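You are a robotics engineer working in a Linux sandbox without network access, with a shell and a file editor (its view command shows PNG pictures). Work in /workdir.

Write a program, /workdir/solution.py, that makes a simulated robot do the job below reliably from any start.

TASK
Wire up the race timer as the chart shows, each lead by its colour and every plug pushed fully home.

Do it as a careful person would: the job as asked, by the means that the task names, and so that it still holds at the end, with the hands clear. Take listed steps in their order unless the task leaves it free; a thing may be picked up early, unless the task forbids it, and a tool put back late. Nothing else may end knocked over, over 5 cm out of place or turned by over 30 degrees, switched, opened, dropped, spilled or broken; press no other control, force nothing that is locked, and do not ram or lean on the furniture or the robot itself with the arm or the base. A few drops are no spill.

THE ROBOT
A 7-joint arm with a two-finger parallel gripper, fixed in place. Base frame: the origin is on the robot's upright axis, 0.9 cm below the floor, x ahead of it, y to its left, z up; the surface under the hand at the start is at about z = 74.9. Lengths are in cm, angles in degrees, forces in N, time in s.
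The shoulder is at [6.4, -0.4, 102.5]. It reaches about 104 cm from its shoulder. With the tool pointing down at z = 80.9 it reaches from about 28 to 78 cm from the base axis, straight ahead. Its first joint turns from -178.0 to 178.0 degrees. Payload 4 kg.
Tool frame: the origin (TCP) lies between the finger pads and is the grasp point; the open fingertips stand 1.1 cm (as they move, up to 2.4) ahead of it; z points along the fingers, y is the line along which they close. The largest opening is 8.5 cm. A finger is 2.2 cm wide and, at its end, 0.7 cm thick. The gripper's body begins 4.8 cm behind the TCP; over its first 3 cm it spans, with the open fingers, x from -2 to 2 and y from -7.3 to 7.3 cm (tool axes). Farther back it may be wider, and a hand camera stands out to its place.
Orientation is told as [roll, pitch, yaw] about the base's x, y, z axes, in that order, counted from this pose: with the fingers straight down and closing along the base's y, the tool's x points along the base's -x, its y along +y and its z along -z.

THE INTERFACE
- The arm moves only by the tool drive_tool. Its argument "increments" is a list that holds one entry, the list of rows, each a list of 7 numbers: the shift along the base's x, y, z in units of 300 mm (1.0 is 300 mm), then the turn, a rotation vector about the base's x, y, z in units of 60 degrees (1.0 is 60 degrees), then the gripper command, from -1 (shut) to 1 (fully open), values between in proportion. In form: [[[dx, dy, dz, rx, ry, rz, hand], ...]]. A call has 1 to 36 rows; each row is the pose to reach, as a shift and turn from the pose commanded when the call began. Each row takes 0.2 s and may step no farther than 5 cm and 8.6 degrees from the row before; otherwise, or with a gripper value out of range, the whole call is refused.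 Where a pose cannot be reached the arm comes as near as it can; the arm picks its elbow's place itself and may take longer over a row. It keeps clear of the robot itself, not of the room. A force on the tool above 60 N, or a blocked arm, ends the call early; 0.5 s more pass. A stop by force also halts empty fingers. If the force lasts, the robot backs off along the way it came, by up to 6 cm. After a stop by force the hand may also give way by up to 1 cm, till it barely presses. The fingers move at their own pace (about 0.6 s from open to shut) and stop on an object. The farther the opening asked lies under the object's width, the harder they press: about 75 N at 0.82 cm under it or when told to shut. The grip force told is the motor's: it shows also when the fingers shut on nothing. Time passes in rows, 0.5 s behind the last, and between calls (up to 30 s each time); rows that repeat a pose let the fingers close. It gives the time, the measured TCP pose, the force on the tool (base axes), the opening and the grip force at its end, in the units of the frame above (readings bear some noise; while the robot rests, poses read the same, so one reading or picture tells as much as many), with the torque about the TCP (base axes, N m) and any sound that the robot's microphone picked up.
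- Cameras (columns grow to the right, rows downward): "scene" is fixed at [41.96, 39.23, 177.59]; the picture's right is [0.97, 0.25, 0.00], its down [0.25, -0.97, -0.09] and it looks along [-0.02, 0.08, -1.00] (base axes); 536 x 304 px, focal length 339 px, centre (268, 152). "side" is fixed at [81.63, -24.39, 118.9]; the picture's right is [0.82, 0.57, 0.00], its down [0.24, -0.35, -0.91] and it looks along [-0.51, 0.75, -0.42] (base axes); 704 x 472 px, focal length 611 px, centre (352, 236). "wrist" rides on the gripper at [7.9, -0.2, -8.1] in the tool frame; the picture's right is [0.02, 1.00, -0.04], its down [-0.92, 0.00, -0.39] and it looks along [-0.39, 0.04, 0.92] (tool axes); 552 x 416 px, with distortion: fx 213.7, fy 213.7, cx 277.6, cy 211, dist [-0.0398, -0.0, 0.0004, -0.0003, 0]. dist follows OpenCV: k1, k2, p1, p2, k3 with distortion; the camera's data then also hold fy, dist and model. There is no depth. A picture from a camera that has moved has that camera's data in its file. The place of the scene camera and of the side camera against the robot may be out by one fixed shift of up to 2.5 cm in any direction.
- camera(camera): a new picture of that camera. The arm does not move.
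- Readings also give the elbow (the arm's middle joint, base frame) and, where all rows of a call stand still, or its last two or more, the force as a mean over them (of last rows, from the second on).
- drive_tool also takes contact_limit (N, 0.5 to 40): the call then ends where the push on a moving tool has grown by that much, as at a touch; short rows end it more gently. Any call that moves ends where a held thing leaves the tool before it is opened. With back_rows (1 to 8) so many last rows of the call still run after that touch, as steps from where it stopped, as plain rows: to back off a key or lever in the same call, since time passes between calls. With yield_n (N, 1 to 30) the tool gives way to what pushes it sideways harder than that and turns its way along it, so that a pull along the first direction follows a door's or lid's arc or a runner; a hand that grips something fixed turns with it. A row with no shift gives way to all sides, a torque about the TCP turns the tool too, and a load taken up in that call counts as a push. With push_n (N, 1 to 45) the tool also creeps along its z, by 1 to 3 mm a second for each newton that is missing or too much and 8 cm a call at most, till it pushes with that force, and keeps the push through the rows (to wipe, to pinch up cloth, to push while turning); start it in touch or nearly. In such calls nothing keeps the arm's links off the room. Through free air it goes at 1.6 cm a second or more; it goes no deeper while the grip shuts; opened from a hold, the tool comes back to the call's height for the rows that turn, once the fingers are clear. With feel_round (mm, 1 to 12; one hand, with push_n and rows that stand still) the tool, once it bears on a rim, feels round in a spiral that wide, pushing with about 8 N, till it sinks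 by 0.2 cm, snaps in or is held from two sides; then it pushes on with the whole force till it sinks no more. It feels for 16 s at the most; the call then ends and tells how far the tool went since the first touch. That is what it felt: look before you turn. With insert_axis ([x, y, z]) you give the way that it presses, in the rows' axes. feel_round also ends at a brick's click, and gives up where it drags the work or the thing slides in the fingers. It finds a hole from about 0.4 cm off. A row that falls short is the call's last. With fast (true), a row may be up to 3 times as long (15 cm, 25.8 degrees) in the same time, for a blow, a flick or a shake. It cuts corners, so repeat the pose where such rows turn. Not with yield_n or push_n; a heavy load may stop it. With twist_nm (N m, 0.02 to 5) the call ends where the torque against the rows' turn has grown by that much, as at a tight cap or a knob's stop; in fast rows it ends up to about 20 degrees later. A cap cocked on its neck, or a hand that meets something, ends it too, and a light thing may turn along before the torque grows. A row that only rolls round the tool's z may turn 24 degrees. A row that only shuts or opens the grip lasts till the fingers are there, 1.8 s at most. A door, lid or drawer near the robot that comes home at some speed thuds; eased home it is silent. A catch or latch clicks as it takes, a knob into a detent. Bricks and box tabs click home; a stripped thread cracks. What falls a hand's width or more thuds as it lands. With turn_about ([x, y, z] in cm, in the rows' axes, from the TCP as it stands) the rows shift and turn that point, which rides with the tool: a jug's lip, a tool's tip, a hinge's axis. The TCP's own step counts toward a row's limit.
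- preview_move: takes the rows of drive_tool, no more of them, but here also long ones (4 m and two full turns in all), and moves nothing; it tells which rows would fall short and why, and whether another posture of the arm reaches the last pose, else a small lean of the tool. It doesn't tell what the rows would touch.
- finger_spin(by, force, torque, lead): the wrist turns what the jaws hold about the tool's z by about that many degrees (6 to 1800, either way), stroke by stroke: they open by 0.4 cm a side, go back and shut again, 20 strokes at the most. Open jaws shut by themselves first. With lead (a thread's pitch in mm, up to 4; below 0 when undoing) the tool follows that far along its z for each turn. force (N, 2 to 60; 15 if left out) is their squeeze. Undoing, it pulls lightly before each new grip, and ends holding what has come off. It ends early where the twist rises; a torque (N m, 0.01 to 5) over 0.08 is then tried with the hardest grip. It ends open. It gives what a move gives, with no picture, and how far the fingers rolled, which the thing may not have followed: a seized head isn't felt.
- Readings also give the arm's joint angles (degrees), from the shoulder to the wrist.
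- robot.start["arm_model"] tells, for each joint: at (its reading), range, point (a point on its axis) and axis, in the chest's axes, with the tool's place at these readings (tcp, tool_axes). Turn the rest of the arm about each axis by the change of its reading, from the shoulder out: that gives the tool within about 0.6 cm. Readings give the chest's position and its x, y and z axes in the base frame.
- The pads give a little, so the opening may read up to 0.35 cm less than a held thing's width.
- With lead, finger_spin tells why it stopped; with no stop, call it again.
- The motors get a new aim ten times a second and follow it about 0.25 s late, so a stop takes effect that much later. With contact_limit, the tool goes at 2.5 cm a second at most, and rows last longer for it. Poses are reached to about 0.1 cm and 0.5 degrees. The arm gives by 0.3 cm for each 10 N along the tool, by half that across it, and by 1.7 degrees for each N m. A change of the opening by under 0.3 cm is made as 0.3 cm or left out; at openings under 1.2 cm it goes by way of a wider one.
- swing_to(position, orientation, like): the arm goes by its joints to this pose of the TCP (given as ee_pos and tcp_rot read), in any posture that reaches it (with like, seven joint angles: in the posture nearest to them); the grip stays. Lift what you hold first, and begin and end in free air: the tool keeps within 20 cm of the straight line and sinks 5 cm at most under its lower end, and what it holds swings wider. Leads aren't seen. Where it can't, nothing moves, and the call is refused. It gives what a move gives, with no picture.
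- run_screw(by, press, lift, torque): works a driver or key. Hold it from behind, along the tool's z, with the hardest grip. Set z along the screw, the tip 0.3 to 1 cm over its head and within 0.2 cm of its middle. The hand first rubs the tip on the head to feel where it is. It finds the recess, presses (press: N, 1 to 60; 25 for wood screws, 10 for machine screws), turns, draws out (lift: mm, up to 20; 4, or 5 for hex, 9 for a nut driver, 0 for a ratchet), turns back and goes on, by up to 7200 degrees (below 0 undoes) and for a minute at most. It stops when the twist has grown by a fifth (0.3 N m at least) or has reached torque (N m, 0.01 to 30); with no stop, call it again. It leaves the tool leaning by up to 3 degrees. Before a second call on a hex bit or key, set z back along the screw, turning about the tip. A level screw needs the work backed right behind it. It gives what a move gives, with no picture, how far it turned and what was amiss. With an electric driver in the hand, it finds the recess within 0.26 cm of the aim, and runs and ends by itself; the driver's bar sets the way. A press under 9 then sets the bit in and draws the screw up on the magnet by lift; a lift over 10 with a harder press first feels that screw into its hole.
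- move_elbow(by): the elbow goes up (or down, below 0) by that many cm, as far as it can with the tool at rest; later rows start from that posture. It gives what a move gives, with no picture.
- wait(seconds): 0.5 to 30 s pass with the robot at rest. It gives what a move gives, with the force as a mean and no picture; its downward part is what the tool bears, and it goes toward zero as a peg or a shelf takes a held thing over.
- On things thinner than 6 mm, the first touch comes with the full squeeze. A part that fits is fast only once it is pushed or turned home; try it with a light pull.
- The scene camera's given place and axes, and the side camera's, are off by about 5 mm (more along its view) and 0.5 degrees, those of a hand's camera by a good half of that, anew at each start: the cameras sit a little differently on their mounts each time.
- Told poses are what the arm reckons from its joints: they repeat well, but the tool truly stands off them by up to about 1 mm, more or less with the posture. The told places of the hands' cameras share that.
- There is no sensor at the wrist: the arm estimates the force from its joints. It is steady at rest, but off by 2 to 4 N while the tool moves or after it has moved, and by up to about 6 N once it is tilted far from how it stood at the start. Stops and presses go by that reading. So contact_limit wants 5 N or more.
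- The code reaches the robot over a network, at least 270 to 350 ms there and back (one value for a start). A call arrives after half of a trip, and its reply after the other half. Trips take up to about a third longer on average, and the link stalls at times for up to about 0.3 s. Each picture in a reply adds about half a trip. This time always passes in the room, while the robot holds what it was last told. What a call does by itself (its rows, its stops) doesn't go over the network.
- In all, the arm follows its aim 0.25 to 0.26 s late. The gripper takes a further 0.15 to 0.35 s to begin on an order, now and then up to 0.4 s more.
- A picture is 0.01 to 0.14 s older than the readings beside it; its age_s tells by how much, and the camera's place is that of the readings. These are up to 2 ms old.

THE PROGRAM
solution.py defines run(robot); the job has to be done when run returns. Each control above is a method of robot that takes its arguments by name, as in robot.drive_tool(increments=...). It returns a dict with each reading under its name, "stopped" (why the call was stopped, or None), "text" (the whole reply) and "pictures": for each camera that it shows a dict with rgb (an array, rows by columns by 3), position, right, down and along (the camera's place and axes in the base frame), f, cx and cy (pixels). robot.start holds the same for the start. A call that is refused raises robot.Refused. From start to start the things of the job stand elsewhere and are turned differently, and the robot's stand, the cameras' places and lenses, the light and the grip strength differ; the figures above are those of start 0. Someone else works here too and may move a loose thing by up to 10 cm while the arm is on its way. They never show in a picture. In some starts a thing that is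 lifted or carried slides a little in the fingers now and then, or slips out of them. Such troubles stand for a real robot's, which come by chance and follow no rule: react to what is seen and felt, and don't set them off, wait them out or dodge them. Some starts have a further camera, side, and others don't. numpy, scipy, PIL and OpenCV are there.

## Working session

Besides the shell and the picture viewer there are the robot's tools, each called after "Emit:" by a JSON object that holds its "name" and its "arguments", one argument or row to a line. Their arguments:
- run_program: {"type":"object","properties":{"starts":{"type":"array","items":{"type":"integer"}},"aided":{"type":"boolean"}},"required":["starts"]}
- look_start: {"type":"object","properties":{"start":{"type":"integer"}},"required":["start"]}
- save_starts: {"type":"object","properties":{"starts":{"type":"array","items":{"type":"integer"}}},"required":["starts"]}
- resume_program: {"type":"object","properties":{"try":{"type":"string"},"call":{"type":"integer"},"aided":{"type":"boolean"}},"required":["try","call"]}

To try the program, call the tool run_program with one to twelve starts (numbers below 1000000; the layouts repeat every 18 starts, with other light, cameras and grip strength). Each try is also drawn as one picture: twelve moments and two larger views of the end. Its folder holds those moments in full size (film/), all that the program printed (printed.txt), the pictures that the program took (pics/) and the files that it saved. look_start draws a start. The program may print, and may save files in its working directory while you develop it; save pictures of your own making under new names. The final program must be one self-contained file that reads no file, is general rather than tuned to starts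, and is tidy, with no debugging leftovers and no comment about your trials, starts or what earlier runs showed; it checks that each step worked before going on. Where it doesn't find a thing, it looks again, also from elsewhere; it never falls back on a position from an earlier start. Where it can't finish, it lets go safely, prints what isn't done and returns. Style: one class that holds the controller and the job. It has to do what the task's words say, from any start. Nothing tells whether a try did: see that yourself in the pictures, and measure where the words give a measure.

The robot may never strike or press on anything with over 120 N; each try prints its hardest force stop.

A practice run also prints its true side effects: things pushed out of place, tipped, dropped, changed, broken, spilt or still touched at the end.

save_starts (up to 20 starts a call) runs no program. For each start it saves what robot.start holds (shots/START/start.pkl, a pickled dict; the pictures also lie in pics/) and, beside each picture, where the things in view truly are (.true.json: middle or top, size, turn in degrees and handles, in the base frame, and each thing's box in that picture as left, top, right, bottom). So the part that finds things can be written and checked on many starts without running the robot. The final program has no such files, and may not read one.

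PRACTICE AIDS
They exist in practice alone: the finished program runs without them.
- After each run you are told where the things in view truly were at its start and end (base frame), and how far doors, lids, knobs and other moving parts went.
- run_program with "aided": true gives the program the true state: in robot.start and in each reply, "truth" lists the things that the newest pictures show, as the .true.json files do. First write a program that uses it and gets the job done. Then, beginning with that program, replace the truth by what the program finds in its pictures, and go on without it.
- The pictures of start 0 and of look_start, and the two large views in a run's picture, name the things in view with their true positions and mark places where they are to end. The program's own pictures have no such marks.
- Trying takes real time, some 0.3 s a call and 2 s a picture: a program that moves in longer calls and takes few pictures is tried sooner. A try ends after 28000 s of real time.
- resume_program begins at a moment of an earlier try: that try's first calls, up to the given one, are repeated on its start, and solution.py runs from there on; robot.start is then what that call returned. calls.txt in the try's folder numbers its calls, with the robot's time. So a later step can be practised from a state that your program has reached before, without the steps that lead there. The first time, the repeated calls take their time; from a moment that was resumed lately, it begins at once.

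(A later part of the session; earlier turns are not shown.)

```bash
cd /workdir; cat src/a_head.py src/b_arm.py
```

```text
"""Wires up the race timer: each lead goes from its unit to the timer socket that the chart gives it.

Lengths are in cm and angles in degrees. A pose is a position and a matrix whose columns are its axes.
A plug's origin is the middle of its body and its z axis points along its pin.
"""
import re
from collections import Counter
from itertools import combinations, permutations, product
from types import SimpleNamespace as Record

import cv2
import numpy as np
from scipy import ndimage
from scipy.optimize import least_squares
from scipy.spatial import cKDTree
from scipy.spatial.transform import Rotation

UP = np.array([0.0, 0.0, 1.0])
TOOL_DOWN = np.diag([-1.0, 1.0, -1.0])

# The row of units: sockets and housings along it, counted from the timer's middle toward the START gate.
SOCKETS = {"GOAL": -35.5, "DISPLAY": -25.5, "D": -15.86, "C": -10.4,
           "B": 10.4, "A": 15.86, "SUPPLY": 25.5, "START": 35.5}
HOUSINGS = [(-35.5, 3.35, "red"), (-25.5, 4.35, "blue"), (0.0, 18.3, None), (25.5, 3.8, None), (35.5, 3.35, "green")]
HOUSING_HALF_DEPTH, HOUSING_HEIGHT, RING_RADIUS = 4.37, 4.16, 0.97
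BENCH_FROM, BENCH_TO, ROUGH_BENCH_HEIGHT = (-13.0, -48.5), (60.0, 59.0), 74.9
ROOM_FROM, ROOM_TO = (-90.0, -75.0), (58.0, 61.0)

# The chart: its lines from the top down, each with its height on the board, its unit and its timer socket.
CHART_LINES = [(24.6, "SUPPLY", "A"), (19.4, "START", "B"), (14.2, "GOAL", "C"), (9.0, "DISPLAY", "D")]
CHART_HALF_WIDTH, CHART_SLOPE = 22.0, 60.0

# The leads: range of hue, pin length and pin radius by colour, and the plug body that they share.
HUES = {"red": (-30, 19), "yellow": (28, 85), "green": (100, 175), "blue": (195, 255)}
WARM = ("red", "yellow")
PINS = {"red": (3.05, 0.32), "yellow": (1.0, 0.27), "green": (3.05, 0.32), "blue": (1.47, 0.18)}
BODY_HALF, SEAT_GAP = np.array([0.725, 0.725, 1.5]), 0.15
BODY_ROUNDING, SLEEVE_LENGTH, SLEEVE_RADII, CORD_RADIUS = 0.26, 0.85, (0.42, 0.25), 0.19

# The robot's own stand: the arm's column and the camera post, as (x, y, radius, top).
STAND_POSTS = [(6.0, 0.0, 7.0, 108.0), (-5.0, 18.3, 3.0, 200.0)]
FINGER_TIP, FINGER_HALF_WIDTH = 2.38, 1.1
WIDE, OPEN, NARROW, HOLDING = 7.0, 2.8, 2.1, 1.5
APPROACH, LIFT, RETREAT = 4.0, 3.0, 4.0
LIGHT_PUSH, FIRM_PUSH, FULL_PUSH = 15.0, 20.0, 41.0

# What it costs to plug in with the pin at each slant to the fingers: at a small one the camera is in the cord's way.
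SLANT_COSTS = {30: 5.0, 40: 3.5, 50: 1.8, 58: 0.6, 65: 0.0, 72: 0.0, 78: 0.6, 83: 1.5, 88: 3.0}

# Where the hand camera looks at the sockets: along the row, with the hand turned and tilted by so much.
SURVEY_VIEWS = [(20, 55, 5), (22, -20, 40), (14, -65, 10), (-20, -55, 5), (-22, 20, 40), (-14, 65, 10)]

# Where the hand camera looks for a lead: along the row, beyond it, from which side and how much from the front.
SEARCH_VIEWS = [(0, 0, -50, 25), (0, 0, 0, 42), (0, 0, 50, 20), (14, 0, 20, 25), (-14, 0, -20, 25), (0, -9, 0, 5),
                (16, 6, 50, 40), (-16, 6, -50, 40), (8, -10, -40, 15), (-8, -10, 40, 15)]


class RaceTimerJob:
    """The controller and the job."""

    def __init__(self, robot):
        self.robot = robot
        self.random = np.random.default_rng(0)
        self.reading = robot.start
        self.aim_position, self.aim_axes = self.measured_pose()
        self.opening = min(float(robot.start["grip_width"]), 8.5)
        self.read_arm_model()
        self.read_hand_camera()
        self.bench = ROUGH_BENCH_HEIGHT
        self.grey = np.ones(3)
        self.row = None
        self.chart = None
        self.sockets = {}
        self.wiring = {}
        self.seated = {}
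        self.seated_axes = {}
        self.curls = {}
        self.felt_home = Counter()
        self.doubtful = set()
        self.snapped = False
        self.tried = Counter()
        self.unreached = []
        self.lead_points = {colour: np.zeros((0, 3)) for colour in HUES}

    # ------------------------------------------------------------------ geometry

    @staticmethod
    def unit(vectors):
        return vectors / np.maximum(np.linalg.norm(vectors, axis=-1, keepdims=True), 1e-9)

    @staticmethod
    def level(azimuth):
        """The level direction with this azimuth."""
        angle = np.radians(azimuth)
        return np.stack([np.cos(angle), np.sin(angle), np.zeros_like(angle)], -1)

    @staticmethod
    def azimuth(vectors):
        return np.degrees(np.arctan2(vectors[..., 1], vectors[..., 0]))

    @staticmethod
    def wrap(angle):
        return (angle + 180.0) % 360.0 - 180.0

    @staticmethod
    def turn(axis, angle):
        """Rotation matrices about the coordinate axis with this index."""
        angle = np.radians(angle)
        i, j = (axis + 1) % 3, (axis + 2) % 3
        matrix = np.zeros(np.shape(angle) + (3, 3))
        matrix[..., axis, axis] = 1.0
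        matrix[..., i, i] = matrix[..., j, j] = np.cos(angle)
        matrix[..., j, i] = np.sin(angle)
        matrix[..., i, j] = -np.sin(angle)
        return matrix

    @staticmethod
    def apply(matrices, vectors):
        return np.einsum("...ij,...j->...i", matrices, vectors)

    @staticmethod
    def box_distance(points, half):
        """Signed distance from a box about the origin."""
        over = np.abs(points) - half
        return np.linalg.norm(np.maximum(over, 0.0), axis=-1) + np.minimum(over.max(-1), 0.0)

    def leaning(self, heading, tilt):
        """Tool axes with the fingers raised by tilt from straight down toward heading, the camera on that side."""
        return self.turn(2, heading) @ self.turn(1, -np.asarray(tilt, float)) @ np.diag([1.0, -1.0, -1.0])

    # ------------------------------------------------------------------ kinematics

    def read_arm_model(self):
        """Takes the link lengths from the arm model, by turning every joint back to zero."""
        model = self.robot.start["arm_model"]
        points = np.array(list(model["point"]) + [model["tcp"]], float)
        axes = self.unit(np.array(model["axis"], float))
        for j in range(7):
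            back = Rotation.from_rotvec(-np.radians(model["at"][j]) * axes[j]).as_matrix()
            points[j + 1:] = (points[j + 1:] - points[j]) @ back.T + points[j]
            axes[j + 1:] = axes[j + 1:] @ back.T
        self.shoulder = np.array(self.robot.start["chest position"]) + [points[0, 0], points[0, 1], points[1, 2]]
        self.upper_arm = np.array([0.0, points[2, 1] - points[0, 1], points[3, 2] - points[1, 2]])
        self.forearm = np.array([0.0, points[5, 1] - points[2, 1], points[5, 2] - points[3, 2]])
        self.hand_length = points[7, 2] - points[5, 2]
        self.joint_range = np.array(model["range"], float)

    def forward(self, joints):
        """Tool position, tool axes and elbow for these joint angles."""
        upper = self.turn(2, joints[..., 0]) @ self.turn(1, joints[..., 1])
        lower = upper @ self.turn(2, -joints[..., 2]) @ self.turn(1, joints[..., 3])
        axes = lower @ self.turn(2, -joints[..., 4]) @ self.turn(1, joints[..., 5]) @ self.turn(2, 180 - joints[..., 6])
        elbow = self.shoulder + upper @ self.upper_arm
        return elbow + lower @ self.forearm + axes[..., 2] * self.hand_length, axes, elbow

    def inverse(self, position, axes, swivel, flip):
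        """Joint angles for a pose, given the third joint and the sign of the sixth; NaN where out of reach."""
        reach = position - axes[..., 2] * self.hand_length - self.shoulder
        (_, e, a), (_, f, b) = self.upper_arm, self.forearm
        q3 = np.radians(swivel)
        along, across = 2 * a * b, -2 * e * b * np.sin(q3)
        rest = (reach ** 2).sum(-1) - (a * a + b * b + e * e + f * f + 2 * e * f * np.cos(q3))
        with np.errstate(invalid="ignore"):
            q4 = np.degrees(np.arctan2(across, along) + np.arccos(rest / np.hypot(along, across)))
            bend = self.turn(2, -np.asarray(swivel, float)) @ self.turn(1, q4)
            arm = self.upper_arm + bend @ self.forearm
            q2 = np.degrees(np.arccos(reach[..., 2] / np.hypot(arm[..., 0], arm[..., 2]))
                            - np.arctan2(arm[..., 0], arm[..., 2]))
            q1 = self.wrap(self.azimuth(reach) - self.azimuth(self.apply(self.turn(1, q2), arm)))
            hand = np.swapaxes(self.turn(2, q1) @ self.turn(1, q2) @ bend, -1, -2) @ axes
            q5 = -np.degrees(np.arctan2(flip * hand[..., 1, 2], flip * hand[..., 0, 2]))
            q6 = flip * np.degrees(np.arccos(np.clip(hand[..., 2, 2], -1, 1)))
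            q7 = -np.degrees(np.arctan2(-flip * hand[..., 2, 1], flip * hand[..., 2, 0]))
        return np.stack(np.broadcast_arrays(q1, q2, np.asarray(swivel, float), q4, q5, q6, q7), -1)

    def inverse_near(self, position, axes, near):
        """Joint angles for a pose in the posture that is nearest to the given one."""
        first, second = (self.inverse(position, axes, near[..., 2], flip) for flip in (1, -1))
        nearer = np.abs(first - near).sum(-1) < np.abs(second - near).sum(-1)
        return np.where(nearer[..., None], first, second)

    def joint_room(self, joints):
        """Degrees left to the nearest joint stop; a stretched elbow counts as one."""
        room = np.minimum(joints - self.joint_range[:, 0], self.joint_range[:, 1] - joints).min(-1)
        return np.nan_to_num(np.minimum(room, joints[..., 3] - 12.0), nan=-99.0)

    # ------------------------------------------------------------------ clearance

    def hand_spheres(self, opening):
        """The hand as spheres in the tool frame: x, y, z, radius and the extra room that each should have."""
        inner = opening / 2
        finger = [(x, inner + 0.35, z, 0.35, 0.0) for x in (-0.8, 0.0, 0.8) for z in (2.05, 1.35, 0.5, -0.6)]
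        finger += [(x, inner + 0.95, z, 0.45, 0.0) for x in (-0.4, 0.4) for z in (1.3, 0.4, -0.6)]
        finger += [(0.0, inner + 1.2, -2.3, 1.3, 0.1), (0.0, inner + 2.3, -2.7, 1.1, 0.1),
                   (0.0, inner * 0.6 + 3.9, -4.4, 0.9, 0.2), (0.0, inner * 0.3 + 5.0, -5.7, 0.9, 0.2),
                   (0.0, 5.7, -7.1, 1.4, 0.2), (0.0, inner * 0.6 + 1.2, -5.2, 1.8, 0.2), (0.0, 2.5, -8.0, 2.0, 0.2),
                   (6.2, 3.3, -15.6, 1.6, 0.5), (-4.5, 0.8, -9.5, 1.4, 0.3), (-4.5, 0.8, -11.3, 1.4, 0.3)]
        middle = [(0.0, 0.0, z, 4.0, 0.4) for z in (-12.8, -16.0, -19.5, -23.0)]
        middle += [(0.0, 0.0, -27.0, 5.5, 0.8), (6.2, 0.0, -15.6, 1.6, 0.5), (5.5, 0.0, -11.5, 1.0, 0.3),
                   (*(self.lens_position + [0.5, 0.0, -1.9]), 2.0, 0.4)]
        return np.array(finger + [(x, -y, z, r, room) for x, y, z, r, room in finger] + middle)

    @staticmethod
    def finger_height(position, axes, opening=HOLDING):
        """The height of the fingers' lowest corner."""
        return (position[..., 2] + axes[..., 2, 2] * FINGER_TIP - np.abs(axes[..., 2, 0]) * FINGER_HALF_WIDTH
                - np.abs(axes[..., 2, 1]) * (opening / 2 + 0.6))

    def housing_gap(self, points):
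        local = (points - self.row.origin) @ self.row.axes
        return np.min([self.box_distance(local - middle, half) for middle, half, _ in self.row.boxes], 0)

    def bench_gap(self, points):
        """Distance from the bench; in front of its edge there is some room below."""
        above = points[..., 2] - self.bench
        if not self.row:
            return above
        before = BENCH_FROM[0] - 1.5 - (points - self.row.origin) @ self.row.away
        return np.minimum(np.hypot(above, np.maximum(before, 0.0)), above + np.clip(before, 0.0, 5.0))

    def chart_gap(self, points):
        """Distance from the chart, taken as a wedge that includes its stand."""
        local = (points - self.chart.origin) @ self.chart.axes
        outside = np.stack([np.abs(local[..., 0]) - self.chart.half_width, local[..., 2],
                            points[..., 2] - self.bench - 29.0], -1)
        return np.linalg.norm(np.maximum(outside, 0.0), axis=-1) + np.minimum(outside.max(-1), 0.0)

    def solid_gap(self, points):
        """Distance from the units, the seated plugs, the chart, the walls and the robot's stand."""
        gap = np.full(points.shape[:-1], 99.0)
        plugs = [(*self.sockets[name][:2], 1.0, self.sockets[name][2] + 4.2) for name in self.seated]
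        for x, y, radius, top in STAND_POSTS + plugs:
            gap = np.minimum(gap, np.maximum(np.hypot(points[..., 0] - x, points[..., 1] - y) - radius,
                                             points[..., 2] - top))
        if self.row:
            local = (points - self.row.origin) @ self.row.axes[:, :2]
            gap = np.min([gap, self.housing_gap(points), np.minimum(local - ROOM_FROM, ROOM_TO - local).min(-1)], 0)
        if self.chart:
            gap = np.minimum(gap, self.chart_gap(points) - 0.8)
        return gap

    def hand_gaps(self, position, axes, opening, leads):
        """The hand's least distance from solid things and from the given points of leads."""
        spheres = self.hand_spheres(opening)
        centres = position[..., None, :] + spheres[:, :3] @ np.swapaxes(axes, -1, -2)
        radii = spheres[:, 3] + spheres[:, 4]
        above = self.bench_gap(centres) + np.where(spheres[:, 4] > 0, 0.0, 0.6)
        solid = (np.minimum(self.solid_gap(centres), above) - radii).min(-1)
        return solid, self.lead_gap(centres, radii, leads)

    @staticmethod
    def lead_gap(centres, radii, leads):
        if len(leads) == 0:
            return np.full(centres.shape[:-2], 9.0)
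        distance = cKDTree(leads).query(np.nan_to_num(centres), distance_upper_bound=9.0)[0]
        return np.minimum((distance - radii).min(-1), 9.0)

    def arm_gap(self, joints):
        """The least distance of the arm's links from solid things."""
        position, axes, elbow = self.forward(joints)
        wrist = position - axes[..., 2] * self.hand_length
        centres = np.stack([self.shoulder + (elbow - self.shoulder) * t for t in (0.5, 0.65, 0.8)]
                           + [elbow + (wrist - elbow) * t for t in np.linspace(0, 1, 6)], -2)
        gap = np.minimum(self.solid_gap(centres), self.bench_gap(centres)) - 7.0
        return np.nan_to_num(gap.min(-1), nan=-99.0)

    def posture_gaps(self, joints, opening, leads):
        position, axes, _ = self.forward(joints)
        solid, soft = self.hand_gaps(position, axes, opening, leads)
        return np.fmin(solid, self.arm_gap(joints)), soft

    def leads_except(self, colour=None):
        return np.vstack([points for name, points in self.lead_points.items() if name != colour])

    def keep_out(self, colour=None):
        """The points of the other leads, with the cord that must stand up from each of their seated plugs."""
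        columns = [self.sockets[name] + np.outer(np.arange(4, 11), UP) for name in self.seated
                   if self.seated[name] != colour]
        return np.vstack(columns + [self.leads_except(colour)])

    def arch_of(self, colour, left_at=()):
        """Points that fill the room which a cord may take up, going by its seated plugs and where it was left."""
        tops = [self.sockets[name] + UP * 8.0 for name in self.wiring[colour] if name in self.seated]
        if not tops:
            return np.zeros((0, 3))
        if len(tops) == 1:
            tops = [*left_at, tops[0], tops[0] + self.row.away * 9.0 - UP * 3.0]
        around = np.vstack([np.zeros(3), np.eye(3), -np.eye(3)[:2]]) * 2.5
        return (self.between(tops, 10)[:, None] + around).reshape(-1, 3)

    # ------------------------------------------------------------------ motion

    def measured_pose(self):
        axes = Rotation.from_euler("xyz", self.reading["tcp_rot"], degrees=True).as_matrix() @ TOOL_DOWN
        return np.array(self.reading["ee_pos"], float), axes

    def joints(self):
        return np.array(self.reading["joint angles"], float)

    def force(self):
        return np.array(self.reading["wrist_force"], float)

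    def listen(self, reply):
        """A plug snaps as it goes home and pops as it comes loose; a pop may be that of any plug near the hand."""
        for sound in re.findall("snap|pop", str(reply.get("heard"))):
            self.snapped = sound == "snap"
            if not self.snapped:
                self.doubtful |= {name for name in self.seated
                                  if np.linalg.norm((self.sockets[name] - self.aim_position)[:2]) < 30}
        return reply

    def drive(self, position=None, axes=None, opening=None, step=2.0, rest=0, **options):
        """Moves the tool in a straight line; tells whether it went all the way."""
        position = self.aim_position if position is None else position
        axes = self.aim_axes if axes is None else axes
        self.opening = self.opening if opening is None else opening
        shift = position - self.aim_position
        spin = Rotation.from_matrix(axes @ self.aim_axes.T).as_rotvec(degrees=True)
        count = min(int(max(np.linalg.norm(shift) / step, np.linalg.norm(spin) / 5.0)) + 1, 36 - rest)
        shares = list(np.arange(1, count + 1) / count) + [1.0] * rest
        hand = self.opening / 4.25 - 1.0
        rows = [np.r_[shift * share / 30.0, spin * share / 60.0, hand].tolist() for share in shares]
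        self.reading = self.listen(self.robot.drive_tool(increments=[rows], **options))
        stopped = self.reading["stopped"] or ""
        if "on the row's line" in stopped:
            share = np.clip((self.measured_pose()[0] - self.aim_position) @ shift / max(shift @ shift, 1e-9), 0, 1)
            self.aim_position = self.aim_position + shift * share
            self.aim_axes = Rotation.from_rotvec(spin * share, degrees=True).as_matrix() @ self.aim_axes
            return False
        if stopped or "push_n" in options or "out of reach" in self.reading["text"]:
            self.aim_position, self.aim_axes = self.measured_pose()
            return False
        self.aim_position, self.aim_axes = position, axes
        return True

    def swing(self, joints, pose=None):
        """Moves the arm by its joints to a posture, or to a pose in that posture; tells whether it arrived."""
        position, axes = pose or self.forward(joints)[:2]
        angles = Rotation.from_matrix(axes @ TOOL_DOWN).as_euler("xyz", degrees=True)
        try:
            self.reading = self.listen(self.robot.swing_to(position=position.tolist(), orientation=angles.tolist(),
                                                           like=joints.tolist()))
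        except self.robot.Refused:
            return False
        arrived = not self.reading["stopped"] and np.linalg.norm(self.measured_pose()[0] - position) < 0.6
        self.aim_position, self.aim_axes = (position, axes) if arrived else self.measured_pose()
        return arrived

    @staticmethod
    def between(corners, count):
        """Evenly spaced points on each leg of a path."""
        shares = np.linspace(0, 1, count)[:, None]
        return np.concatenate([a + (b - a) * shares for a, b in zip(corners[:-1], corners[1:])])

    def ways_out(self, joints):
        """Short paths that begin at a posture: none, back along the fingers, upward, or the one after the other."""
        position, axes, _ = self.forward(joints)
        paths = [[joints]]
        for back, rise in product((0.0, 4.0, 8.0), (0.0, 10.0, 20.0)):
            path = [joints]
            for shift in [-axes[:, 2] * back] * (back > 0) + [UP * rise - axes[:, 2] * back] * (rise > 0):
                path.append(self.inverse_near(position + shift, axes, path[-1]))
            if path[1:] and self.joint_room(np.array(path[1:])).min() > 3 and np.abs(np.diff(path, axis=0)).max() < 60:
                paths.append(path)
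        return paths + [[joints, joints - np.eye(7)[1] * lift] for lift in (12, 25)]

    def route_lack(self, route, leads):
        """How much room a route lacks; near its ends it needs no more than it has there. From 50 on it is unsafe."""
        joints = self.between(route, 24)
        solid, soft = self.posture_gaps(joints, self.opening, leads)
        beyond = np.maximum(np.abs(joints[:, None] - joints[[0, -1]]).max(-1) - 5.0, 0.0) * 0.1
        lacks = sum(weight * np.maximum(np.minimum((gaps[[0, -1]] - slack + beyond).min(-1), wanted) - gaps, 0)
                    for gaps, slack, wanted, weight in ((solid, 0.15, 1.5, 3), (soft, 0.3, 2.0, 1)))
        unsafe = (solid.min() < min(solid[[0, -1]].min() - 0.15, 0.8)
                  or self.joint_room(joints).min() < min(2.0, self.joint_room(joints[0])))
        failed_before = any(np.abs(joints - posture)[:, :4].max(-1).min() < 6 for posture in self.unreached[-4:])
        return lacks.max() + 2 * lacks.mean() + 1.5 * failed_before + 50 * unsafe

    def plan_travel(self, goal):
        """The route by which the empty hand best gets to a posture, and how much room it lacks."""
        leads = np.vstack([self.keep_out()] + [self.arch_of(colour) for colour in self.wiring])
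        routes = [first + last[::-1] for first, last in product(self.ways_out(self.joints()), self.ways_out(goal))]
        best, least = None, np.inf
        for route in sorted(routes, key=len):
            lack = self.route_lack(route, leads)
            if lack < least - 0.1:
                best, least = route, lack
            if least < 0.1:
                return best, least
        for _ in range(300):
            route, k = list(best), self.random.integers(1, len(best))
            if k == len(best) - 1 or self.random.random() < 0.3:
                route.insert(k, (best[k - 1] + best[k]) / 2)
            nudge = self.random.normal([0, -6, 0, -3, 0, 0, 0], [14, 12, 0, 14, 25, 25, 25])
            route[k] = route[k] + nudge * self.random.random()
            lack = self.route_lack(route, leads)
            if lack < least - 0.1 * (len(route) - len(best)):
                best, least = route, lack
            if least < 0.2:
                break
        return best, least

    def travel(self, goal, tolerance=2.5):
        """Takes the empty hand to a posture, by a detour where something is in between; tells whether it arrived."""
        if self.joint_room(goal) < 2:
            return False
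        route, lack = self.plan_travel(goal)
        if lack > tolerance:
            return False
        for origin, corner in zip(route[:-1], route[1:]):
            stops = np.linspace(origin, corner, int(np.abs(corner - origin)[:6].max() / 60.0) + 2)
            for last, stop in zip(stops[:-1], stops[1:]):
                if not self.swing(stop):
                    self.unreached.append(stop)
                    self.swing(last)
                    return False
        return True
```

```bash
cd /workdir; cat src/f_plan.py
```

```text
    # ------------------------------------------------------------------ planning
    # A grip holds a plug's middle at `hold` in the tool frame, its pin turned by `slant` from the fingers' way,
    # away from the camera. With the pin upright, the tool therefore leans by that slant.

    def seat_of(self, name):
        """The middle of a plug's body when it is home in this socket."""
        return self.sockets[name] + UP * (BODY_HALF[2] * self.row.size + SEAT_GAP)

    def pin_length(self, colour):
        return PINS[colour][0] * self.row.size

    def carry_height(self, colour):
        return self.seat_of("A")[2] + self.pin_length(colour) + 1.3

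    def anchor_of(self, colour):
        """Where the lead's other plug is seated, or None."""
        return next((self.seat_of(name) for name in self.wiring[colour] if name in self.seated), None)

    def span_of(self, colour):
        return np.linalg.norm(np.subtract(*(self.sockets[name] for name in self.wiring[colour])))

    def is_short(self, colour):
        return self.span_of(colour) < 15

    def over_own_colour(self, points, colour):
        local = (points - self.row.origin) @ self.row.axes
        return np.any([(np.abs(local - middle) < half)[..., :2].all(-1) & (paint == colour)
                       for middle, half, paint in self.row.boxes], 0)

    def curl_of(self, grip, axes):
        """The azimuth to which a stiff cord swings its other plug when the hand has these axes."""
        return self.azimuth(np.sign((grip.plug.tether - grip.position) @ grip.axes[:, 1]) * axes[..., 1])

    def curl_costs(self, grip, axes):
        """The other plug should come to rest behind the row; on a short cord it is hemmed in anywhere else."""
        askew = np.abs(self.wrap(self.curl_of(grip, axes) - self.row.heading))
        return np.maximum(askew - 35, 0) / self.span_of(grip.colour) + self.is_short(grip.colour) * (askew / 25) ** 2

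    def postures(self, positions, axes):
        """For each row of positions with the same axes: the joint angles in six postures, and what each costs."""
        joints = np.array([self.inverse(positions, axes[:, None], swivel, flip)
                           for swivel in (0.0, -30.0, 30.0) for flip in (1, -1)])
        room, spread = self.joint_room(joints).min(-1), np.ptp(joints, axis=2).max(-1)
        costs = (0.03 * np.abs(joints[..., 0, 2]) + 0.012 * np.abs(joints[..., 0, 4]) + 0.3 * np.maximum(12 - room, 0)
                 + 0.04 * spread)
        usable = (room > 3) & (spread < 90)
        usable[usable] = self.arm_gap(joints[usable]).min(-1) > 0.5
        return joints, np.where(usable, costs, np.inf)

    def grips(self, plug, slants, opening, shifts):
        """The ways in which the plug can be taken with this opening."""
        side, roll, slant, shift = np.array(list(product((0, 90, 180, 270), (0, -12, 12, -24, 24), slants, shifts))).T
        axes = plug.axes @ self.turn(2, side + roll) @ self.turn(1, slant)
        position = plug.position + np.outer(shift, plug.axes[:, 2]) - axes[..., 2] * 1.5
        lowest = self.finger_height(position, axes, opening)
        on_housing = self.housing_gap(np.array([*plug.position[:2], self.bench + 1.0])) < 0
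        floor = self.row.origin[2] if on_housing else self.bench
        upward = UP - axes[..., 1] * axes[:, 2, 1:2]
        position += upward * (np.maximum(floor + 0.18 - lowest, 0) / np.maximum(upward[:, 2], 0.05))[:, None]
        hold = self.apply(np.swapaxes(axes, 1, 2), plug.position - position)
        face = np.array(list(product(np.linspace(-0.55, 0.55, 8), [0.0], np.linspace(-1.3, 1.3, 14))))
        face = hold[:, None] + face @ self.turn(1, slant)
        touching = ((np.abs(face[..., 0]) < FINGER_HALF_WIDTH) & (face[..., 2] < FINGER_TIP)).mean(-1)
        costs = (0.12 * np.abs(roll) + 3 * np.abs(shift - shifts[0]) + 25 * np.maximum(0.55 - touching, 0)
                 + 2 * (OPEN - opening))
        keep = (touching > 0.2) & (axes[:, 2, 2] < -0.1)
        position, axes, slant, hold, costs = position[keep], axes[keep], slant[keep], hold[keep], costs[keep]

        stops = np.stack([position - axes[..., 2] * back for back in np.linspace(0, APPROACH, 5)]
                         + [position + UP * LIFT], 1)
        own, others = self.lead_points[plug.colour], self.keep_out(plug.colour)
        own = own[self.box_distance((own - plug.position) @ plug.axes, BODY_HALF + [0, 0, 0.8]) > 0.7]
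        solid, soft = self.hand_gaps(stops[:, :5], axes[:, None], opening, np.vstack([own, others]))
        lifted, hooked = self.hand_gaps(stops[:, 5:], axes[:, None], HOLDING, others)
        solid = np.minimum(solid.min(-1), lifted.min(-1))
        costs += (8 * np.maximum(0.6 - solid, 0) + 10 * np.clip(0.4 - soft.min(-1), 0, 1.5)
                  + 3 * np.clip(0.4 - hooked.min(-1), 0, 1.5) + np.where(solid > 0.1, 0, np.inf))
        joints, posture_costs = self.postures(stops[:, [0, 4, 5]], axes)
        costs = costs + posture_costs
        return [Record(plug=plug, colour=plug.colour, position=position[k], axes=axes[k], slant=slant[k], hold=hold[k],
                       opening=opening, before=joints[i, k, 1], after=joints[i, k, 2], cost=costs[i, k])
                for i, k in np.argwhere(np.isfinite(costs))]

    def best_grips(self, plug, slant_costs, count, shifts=(-0.35, 0.0, 0.35)):
        """So many good grips that differ from each other, the best first."""
        grips = [grip for opening in (OPEN, NARROW) for grip in self.grips(plug, slant_costs, opening, shifts)]
        for grip in grips:
            grip.cost += slant_costs[grip.slant]
        chosen = []
        for grip in sorted(grips, key=lambda grip: grip.cost):
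            if len(chosen) < count and all(grip.slant != other.slant or np.abs(grip.after - other.after).max() > 70
                                           for other in chosen):
                chosen.append(grip)
        return chosen

    def seating_goals(self, grip, name):
        """The postures from which a gripped plug could go into a socket, and what each costs."""
        colour = grip.colour
        seat, anchor = self.seat_of(name), self.anchor_of(colour)
        headings = np.arange(-180.0, 180, 5)
        axes = self.leaning(self.row.heading + headings, grip.slant)
        home = seat - axes @ grip.hold
        # The plug is first held where the camera sees it well, which is not over a housing of its own colour.
        painted = self.over_own_colour(seat, colour)
        waiting = home + UP * (self.pin_length(colour) + 1.3) + self.level(self.row.heading + headings) * 6.0 * painted
        stops = np.stack([waiting, home + UP * self.pin_length(colour), home, home - axes[..., 2] * RETREAT], 1)
        joints, costs = self.postures(stops, axes)
        cords = [self.keep_out(colour)] + ([] if anchor is None else [anchor + np.outer((3, 5, 7), UP)])
        solid, soft = (gaps.min(-1) for gaps in self.hand_gaps(stops, axes[:, None], OPEN, np.vstack(cords)))
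        costs += (6 * np.maximum(0.8 - solid, 0) + np.where(solid > 0.2, 0, np.inf) + 3 * np.clip(1.2 - soft, 0, 4)
                  + 0.01 * np.abs(headings) + 0.06 * np.maximum(np.abs(headings) - 80, 0))
        if anchor is None:
            costs += self.curl_costs(grip, axes)
        return joints[:, :, 0][np.isfinite(costs)], costs[np.isfinite(costs)]

    def laying_goals(self, grip):
        """The postures from which a gripped plug could be laid where it is easy to take, and what each costs."""
        plug, count, uniform = grip.plug, 1200, self.random.uniform
        anchor, span = self.anchor_of(plug.colour), self.span_of(plug.colour)
        ends = sorted(SOCKETS[name] for name in self.wiring[plug.colour])
        spots = np.c_[uniform(7, 24, count), uniform(ends[0] - 10, ends[1] + 10, count), np.zeros(count)]
        places = self.row.origin + spots @ self.row.axes.T
        places[:, 2] = self.bench + (4.5 if plug.cord else BODY_HALF[0] * self.row.size)
        if anchor is not None:
            length = min(0.65 * span + 4.5, plug.reach) if plug.cord else span + 2.5
            length = max(length, np.linalg.norm(plug.position - anchor))
            reach = np.sqrt(max(length ** 2 - (anchor[2] - places[0, 2]) ** 2, 1.0))
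            offsets = (places - anchor) * [1, 1, 0]
            places -= self.unit(offsets) * np.maximum(np.linalg.norm(offsets, axis=-1, keepdims=True) - reach, 0)
        # A long cord turns its plug back to the way that it lay.
        leeway = 20 if plug.flat and not self.is_short(plug.colour) else 180
        headings = self.azimuth(-plug.axes[:, 2]) + uniform(-leeway, leeway, count)
        lying = self.turn(2, headings + 180) @ self.turn(1, 90.0)
        axes = lying @ self.turn(2, 0.0 if grip.slant > 0 else 180.0) @ self.turn(1, grip.slant)
        down = places - axes @ grip.hold
        down[:, 2] += max(0.1, self.bench + 0.2 - self.finger_height(down[0], axes[0]))
        joints, costs = self.postures(np.stack([down + UP * LIFT, down, down - axes[..., 2] * RETREAT], 1), axes)
        again = lying @ self.turn(1, 78.0)
        retake = places + lying[..., 2] * plug.cord - again[..., 2] * 2.2
        outward = self.azimuth(places - self.shoulder)
        farthest = retake + self.level(outward) * 1.5 - again[..., 2] * APPROACH
        costs += np.minimum(self.postures(np.stack([retake, farthest], 1), again)[1].min(0),
                            12 + 0.6 * np.maximum(np.linalg.norm(places - self.shoulder, axis=-1) - 65, 0))
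        others = self.keep_out(plug.colour)
        for position, tool in ((down, axes), (retake, again)):
            solid, soft = self.hand_gaps(position, tool, OPEN, others)
            costs += np.where(solid > 0.1, 0, np.inf) + 4 * np.clip(1.5 - soft, 0, 3)
        extent = np.linspace(-3, plug.cord + 1.5 + self.pin_length(plug.colour), 8)
        line = places[:, None] + lying[:, None, :, 2] * extent[:, None]
        costs += (4 * np.clip(1.0 - self.lead_gap(line, 0.8, others), 0, 3)
                  + 3 * np.maximum(3.0 - self.solid_gap(line).min(-1), 0)
                  + 2 * np.maximum(7.0 - ((line - self.row.origin) @ self.row.away).min(-1), 0)
                  + 0.025 * (np.linalg.norm(places - plug.position, axis=-1) - 5.0) ** 2
                  + 0.025 * np.abs(self.wrap(headings - outward)))
        if anchor is not None:
            costs += 0.1 * np.maximum(np.abs(self.wrap(headings - self.azimuth(anchor - places))) - 50, 0)
        good = np.isfinite(costs) & (costs <= costs.min() + 12)
        return joints[:, :, 0][good], costs[good]

    def standing_goals(self, grip):
        """The postures from which a plug that hangs on its gripped cord could be stood on its tip, and their costs.

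        The cord then arches nearly as it would by itself, so the plug stays: on the open bench or on a housing.
        """
        cord, colour = grip.plug, grip.colour
        swings, twists, nearer = np.array(list(product(range(-120, 121, 8), range(-40, 41, 20), (0.0, 2.0)))).T
        outward = next(self.curls[name] for name in self.wiring[colour] if name in self.seated) + swings
        spots = self.anchor_of(colour) + self.level(outward) * (self.span_of(colour) + 1.5 - nearer[:, None])
        spots[:, 2] = self.bench + HOUSING_HEIGHT / 2
        room = self.housing_gap(spots)
        spots[:, 2] = np.where(room < 0, self.row.origin[2], self.bench) - 0.7
        chord = self.unit(cord.tip - cord.position)
        normal = self.unit(np.cross(chord, cord.tether - cord.position))
        turns = self.leaning(outward + twists + 180, -15) @ np.array([np.cross(normal, chord), normal, chord])
        axes, down = turns @ grip.axes, spots + turns @ (grip.position - cord.tip)
        stops = np.stack([down + UP * LIFT, down, down - axes[..., 2] * RETREAT], 1)
        joints, costs = self.postures(stops, axes)
        others = self.keep_out(colour)
        solid, soft = (gaps.min(-1) for gaps in self.hand_gaps(stops, axes[:, None], OPEN, others))
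        slack = np.linalg.norm(stops[:, 0] + axes @ grip.hold - cord.tether, axis=-1) < cord.reach
        in_sight = ((spots - self.row.origin) @ self.row.away > -1.5) & ~self.over_own_colour(spots, colour)
        costs += (np.where((solid > 0.1) & slack & in_sight, 0, np.inf) + 4 * np.clip(1.5 - soft, 0, 3)
                  + 4 * np.clip(2.0 - self.lead_gap(spots[:, None] + UP * 4.0, 0.8, others), 0, 3)
                  + np.where(room < 0, 8 * np.maximum(room + 2.0, 0), 3 * np.maximum(6.5 - room, 0))
                  + 0.18 * np.abs(swings) + 0.06 * np.abs(twists) + 2 * nearer)
        return joints[:, :, 0][np.isfinite(costs)], costs[np.isfinite(costs)]

    def cord_costs(self, grip, places, axes):
        """What it costs that the hand turns on these ways (rows of poses), above all if the cord winds round it."""
        plug = grip.plug
        ways = self.apply(np.swapaxes(axes, -1, -2), plug.tether - places)
        ways = np.concatenate([np.broadcast_to((plug.bight - plug.position) @ grip.axes, ways[:, :1].shape), ways], 1)
        open_side = self.turn(1, 135 - abs(grip.slant))[:, 2] * [np.sign(grip.slant), 1, 1]
        wound = np.abs(np.degrees(np.unwrap(np.arctan2(ways[..., 1], ways @ open_side))))[:, 1:]
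        winding = (0.15 * np.maximum(wound[:, -1] - 95, 0) + 2 * np.maximum(wound[:, -1] - 160, 0)
                   + 0.3 * np.maximum(wound.max(-1) - np.maximum(wound[:, 0], 150), 0))
        steps = np.arccos(np.clip(((axes[:, 1:] * axes[:, :-1]).sum((-1, -2)) - 1) / 2, -1, 1))
        return winding * (0.1 if self.anchor_of(grip.colour) is None else 1) + 0.025 * np.degrees(steps.sum(-1))

    def moved_to(self, joints, hold, places):
        """The postures changed at the shoulder and the elbow so that the held point comes to these places."""
        def held(angles):
            position, axes, _ = self.forward(angles)
            return position + axes @ hold

        steps = np.eye(7)[[0, 1, 3]]
        for _ in range(5):
            now = held(joints)
            slopes = np.stack([held(joints + step) - now for step in steps], -1)
            joints = joints + np.clip(self.apply(np.linalg.pinv(slopes, 0.02), places - now), -15, 15) @ steps
        return joints

    def route_costs(self, routes, grip):
        """Rates routes (rows of postures) for carrying a plug; a route that costs 100 or more can't be taken."""
        shares = np.linspace(0, 1, 6)[:, None]
        joints = (routes[:, :-1, None] * (1 - shares) + routes[:, 1:, None] * shares).reshape(len(routes), -1, 7)
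        leads = self.keep_out(grip.colour)
        leads = leads[leads[:, 2] > self.bench + 2.0]
        solid, soft = self.posture_gaps(joints, HOLDING, leads)
        position, axes, _ = self.forward(joints)
        places, pin = position + axes @ grip.hold, axes @ self.turn(1, -grip.slant)[:, 2]
        extent = np.linspace(-1, 0.9 + self.pin_length(grip.colour), 4)
        plug = places[..., None, :] + pin[..., None, :] * extent[:, None]
        room = np.minimum(self.solid_gap(plug), plug[..., 2] - self.bench).min(-1) - 0.8
        solid = np.minimum(solid, room + np.maximum(0.2 - room[:, :1], 0) * (np.arange(room.shape[1]) < 4))
        soft = np.minimum(soft, self.lead_gap(plug, 0.8, leads))
        costs = (40 * np.maximum(np.minimum(solid[:, [0, -1]].min(-1), 1.0) - solid.min(-1), 0)
                 + 30 * np.maximum(1.0 - solid, 0).mean(-1) + np.where(solid[:, 1:].min(-1) < 0, 100, 0)
                 + 3 * np.clip(1.5 - soft.min(-1), 0, 4) + 6 * np.clip(1.5 - soft, 0, 4).mean(-1)
                 + 0.25 * np.linalg.norm(np.diff(places, axis=1), axis=-1).sum(-1)
                 - 0.2 * np.linalg.norm(places[:, -1] - places[:, 0], axis=-1)
                 + 1.5 * np.maximum(places[..., 2].max(-1) - self.carry_height(grip.colour) - 2.0, 0)
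                 + 0.012 * np.abs(np.diff(routes, axis=1)).max(-1).sum(-1) + self.cord_costs(grip, places, axes)
                 + np.where(self.joint_room(routes[:, 1:]).min(-1) > 2, 0, 500))
        anchor = self.anchor_of(grip.colour)
        if anchor is not None:
            spans = np.linalg.norm(places - anchor, axis=-1)
            strain = np.maximum(spans.max(-1) - spans[:, [0, -1]].max(-1) - 0.7, 0)
            crowding = np.maximum(0.75 * spans[:, [0, -1]].min(-1) - spans.min(-1), 0)
            costs += 5 * strain + 10 * strain ** 2 + 1.5 * crowding
        return costs

    def plan_route(self, grip, goal):
        """Postures by which a lifted plug gets to the goal, low and clear of things, and what that route costs."""
        start = grip.after
        position, axes, _ = self.forward(np.array([start, goal]))
        first, last = np.c_[position + axes @ grip.hold, [0.0, 1.0]]
        legs = int(np.clip(max(np.abs(goal - start)[:6].max() / 30, np.linalg.norm(last - first) / 6) + 1, 3, 8))
        t = np.linspace(0, 1, legs + 1)[:, None]
        blend = np.hstack([(1 - t) ** 3, 3 * t * (1 - t) ** 2, 3 * t * t * (1 - t), t ** 3])
        guide = np.linspace(first, last, 4)
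        guide[1:3, 2] = self.carry_height(grip.colour) + 1.0
        for width in (1.0, 1.0, 0.7, 0.5, 0.3):
            guides = np.tile(guide, (40, 1, 1))
            guides[1:, 1:3] += self.random.normal(size=(39, 2, 4)) * [5.0, 5.0, 2.5, 0.3] * width
            curves = blend @ guides
            routes = self.moved_to(start + (goal - start) * np.clip(curves[..., 3:], 0, 1), grip.hold, curves[..., :3])
            costs = self.route_costs(routes, grip)
            guide = guides[costs.argmin()]
        return routes[costs.argmin()], costs.min()

    def best_move(self, grips, goals_of):
        """The best grip together with the route to one of its goals, or None."""
        shares, drafts, moves = np.linspace(0, 1, 10)[:, None], [], []
        for grip in grips:
            goals, costs = goals_of(grip)
            if len(goals):
                position, axes, _ = self.forward(grip.after + (goals[:, None] - grip.after) * shares)
                places = position + axes @ grip.hold
                places = places[:, :1] + (places[:, -1:] - places[:, :1]) * shares
                guesses = costs + self.cord_costs(grip, places, axes) + 0.012 * np.abs(goals - grip.after).max(-1)
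                best = guesses.argmin()
                drafts.append((grip.cost + guesses[best], grip.cost + costs[best], grip, goals[best]))
        for guess, cost, grip, goal in sorted(drafts, key=lambda draft: draft[0])[:8]:
            if len(moves) >= 4 or any(move.cost < guess + 4 for move in moves):
                break
            route, route_cost = self.plan_route(grip, goal)
            if route_cost < 100:
                moves.append(Record(grip=grip, route=route, cost=cost + route_cost, socket=None))
        return min(moves, key=lambda move: move.cost, default=None)

    def note_cord(self, plug):
        """Notes to which side the plug's cord first runs (bight) and from where it pulls (tether)."""
        points = np.vstack([self.lead_points[plug.colour], plug.position - plug.axes[:, 2] * 4.0])
        distances, anchor = np.linalg.norm(points - plug.position, axis=-1), self.anchor_of(plug.colour)
        plug.bight = points[(distances > 3.0) & (distances < 8.0)].mean(0)
        plug.tether = points.mean(0) if anchor is None else anchor + UP * 4.0

    def plan_laying(self, plug, goals_of):
        """The best way to take a plug and put it down where it is easy to take, or None."""
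        self.note_cord(plug)
        slants = {sign * slant: 0.02 * abs(slant - 85) for slant in (50, 65, 80, 95, 110, 130) for sign in (1, -1)}
        return self.best_move(self.best_grips(plug, slants, 6, (0, -0.5, -1.0, 0.5)), goals_of)

    def plan_seating(self, plug, name):
        """The best way to take a plug and put it into a socket, or None."""
        self.note_cord(plug)
        move = self.best_move(self.best_grips(plug, SLANT_COSTS, 30), lambda grip: self.seating_goals(grip, name))
        if move:
            move.socket = name
        return move

    def plan_cord_pull(self, colour, plug, goals_of):
        """The best way to draw a plug that is hemmed in or hidden (None) into the open by its cord, or None."""
        points, anchor = self.lead_points[colour], self.anchor_of(colour)
        if anchor is not None:
            points = points[np.linalg.norm((points - anchor)[:, :2], axis=-1) > 5.0]
        if len(points) == 0:
            return None
        origin = points.mean(0) if anchor is None else anchor
        end = plug.position if plug else points[np.linalg.norm(points - origin, axis=-1).argmax()]
        tip = end + plug.axes[:, 2] * (BODY_HALF[2] + self.pin_length(colour)) if plug else end
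        remoteness = np.abs(np.linalg.norm(points - end, axis=-1) - self.random.uniform(3.5, 6.0))
        tried, moves = [], []
        for point in points[np.argsort(remoteness)]:
            piece = points[np.linalg.norm(points - point, axis=-1) < 1.7]
            if len(tried) >= 8 or len(moves) >= 3:
                break
            if len(piece) < 5 or any(np.linalg.norm(point - other) < 1.5 for other in tried):
                continue
            spreads, ways = np.linalg.svd(piece - piece.mean(0), full_matrices=False)[1:]
            if spreads[1] < 0.55 * spreads[0]:
                tried.append(point)
                way = ways[0] if ways[0] @ (end - point) > 0 else -ways[0]
                axes = self.turn(2, self.azimuth(way)) @ self.turn(1, np.degrees(np.arccos(way[2])))
                rest = np.linalg.norm(end - point)
                cord = Record(colour=colour, position=piece.mean(0), axes=axes, flat=False, tip=tip,
                              cord=rest + (0.1 if plug else 4.0), reach=self.span_of(colour) + 9.5 - 1.3 * rest)
                move = self.plan_laying(cord, goals_of)
                moves += [move] if move else []
        return min(moves, key=lambda move: move.cost, default=None)
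```

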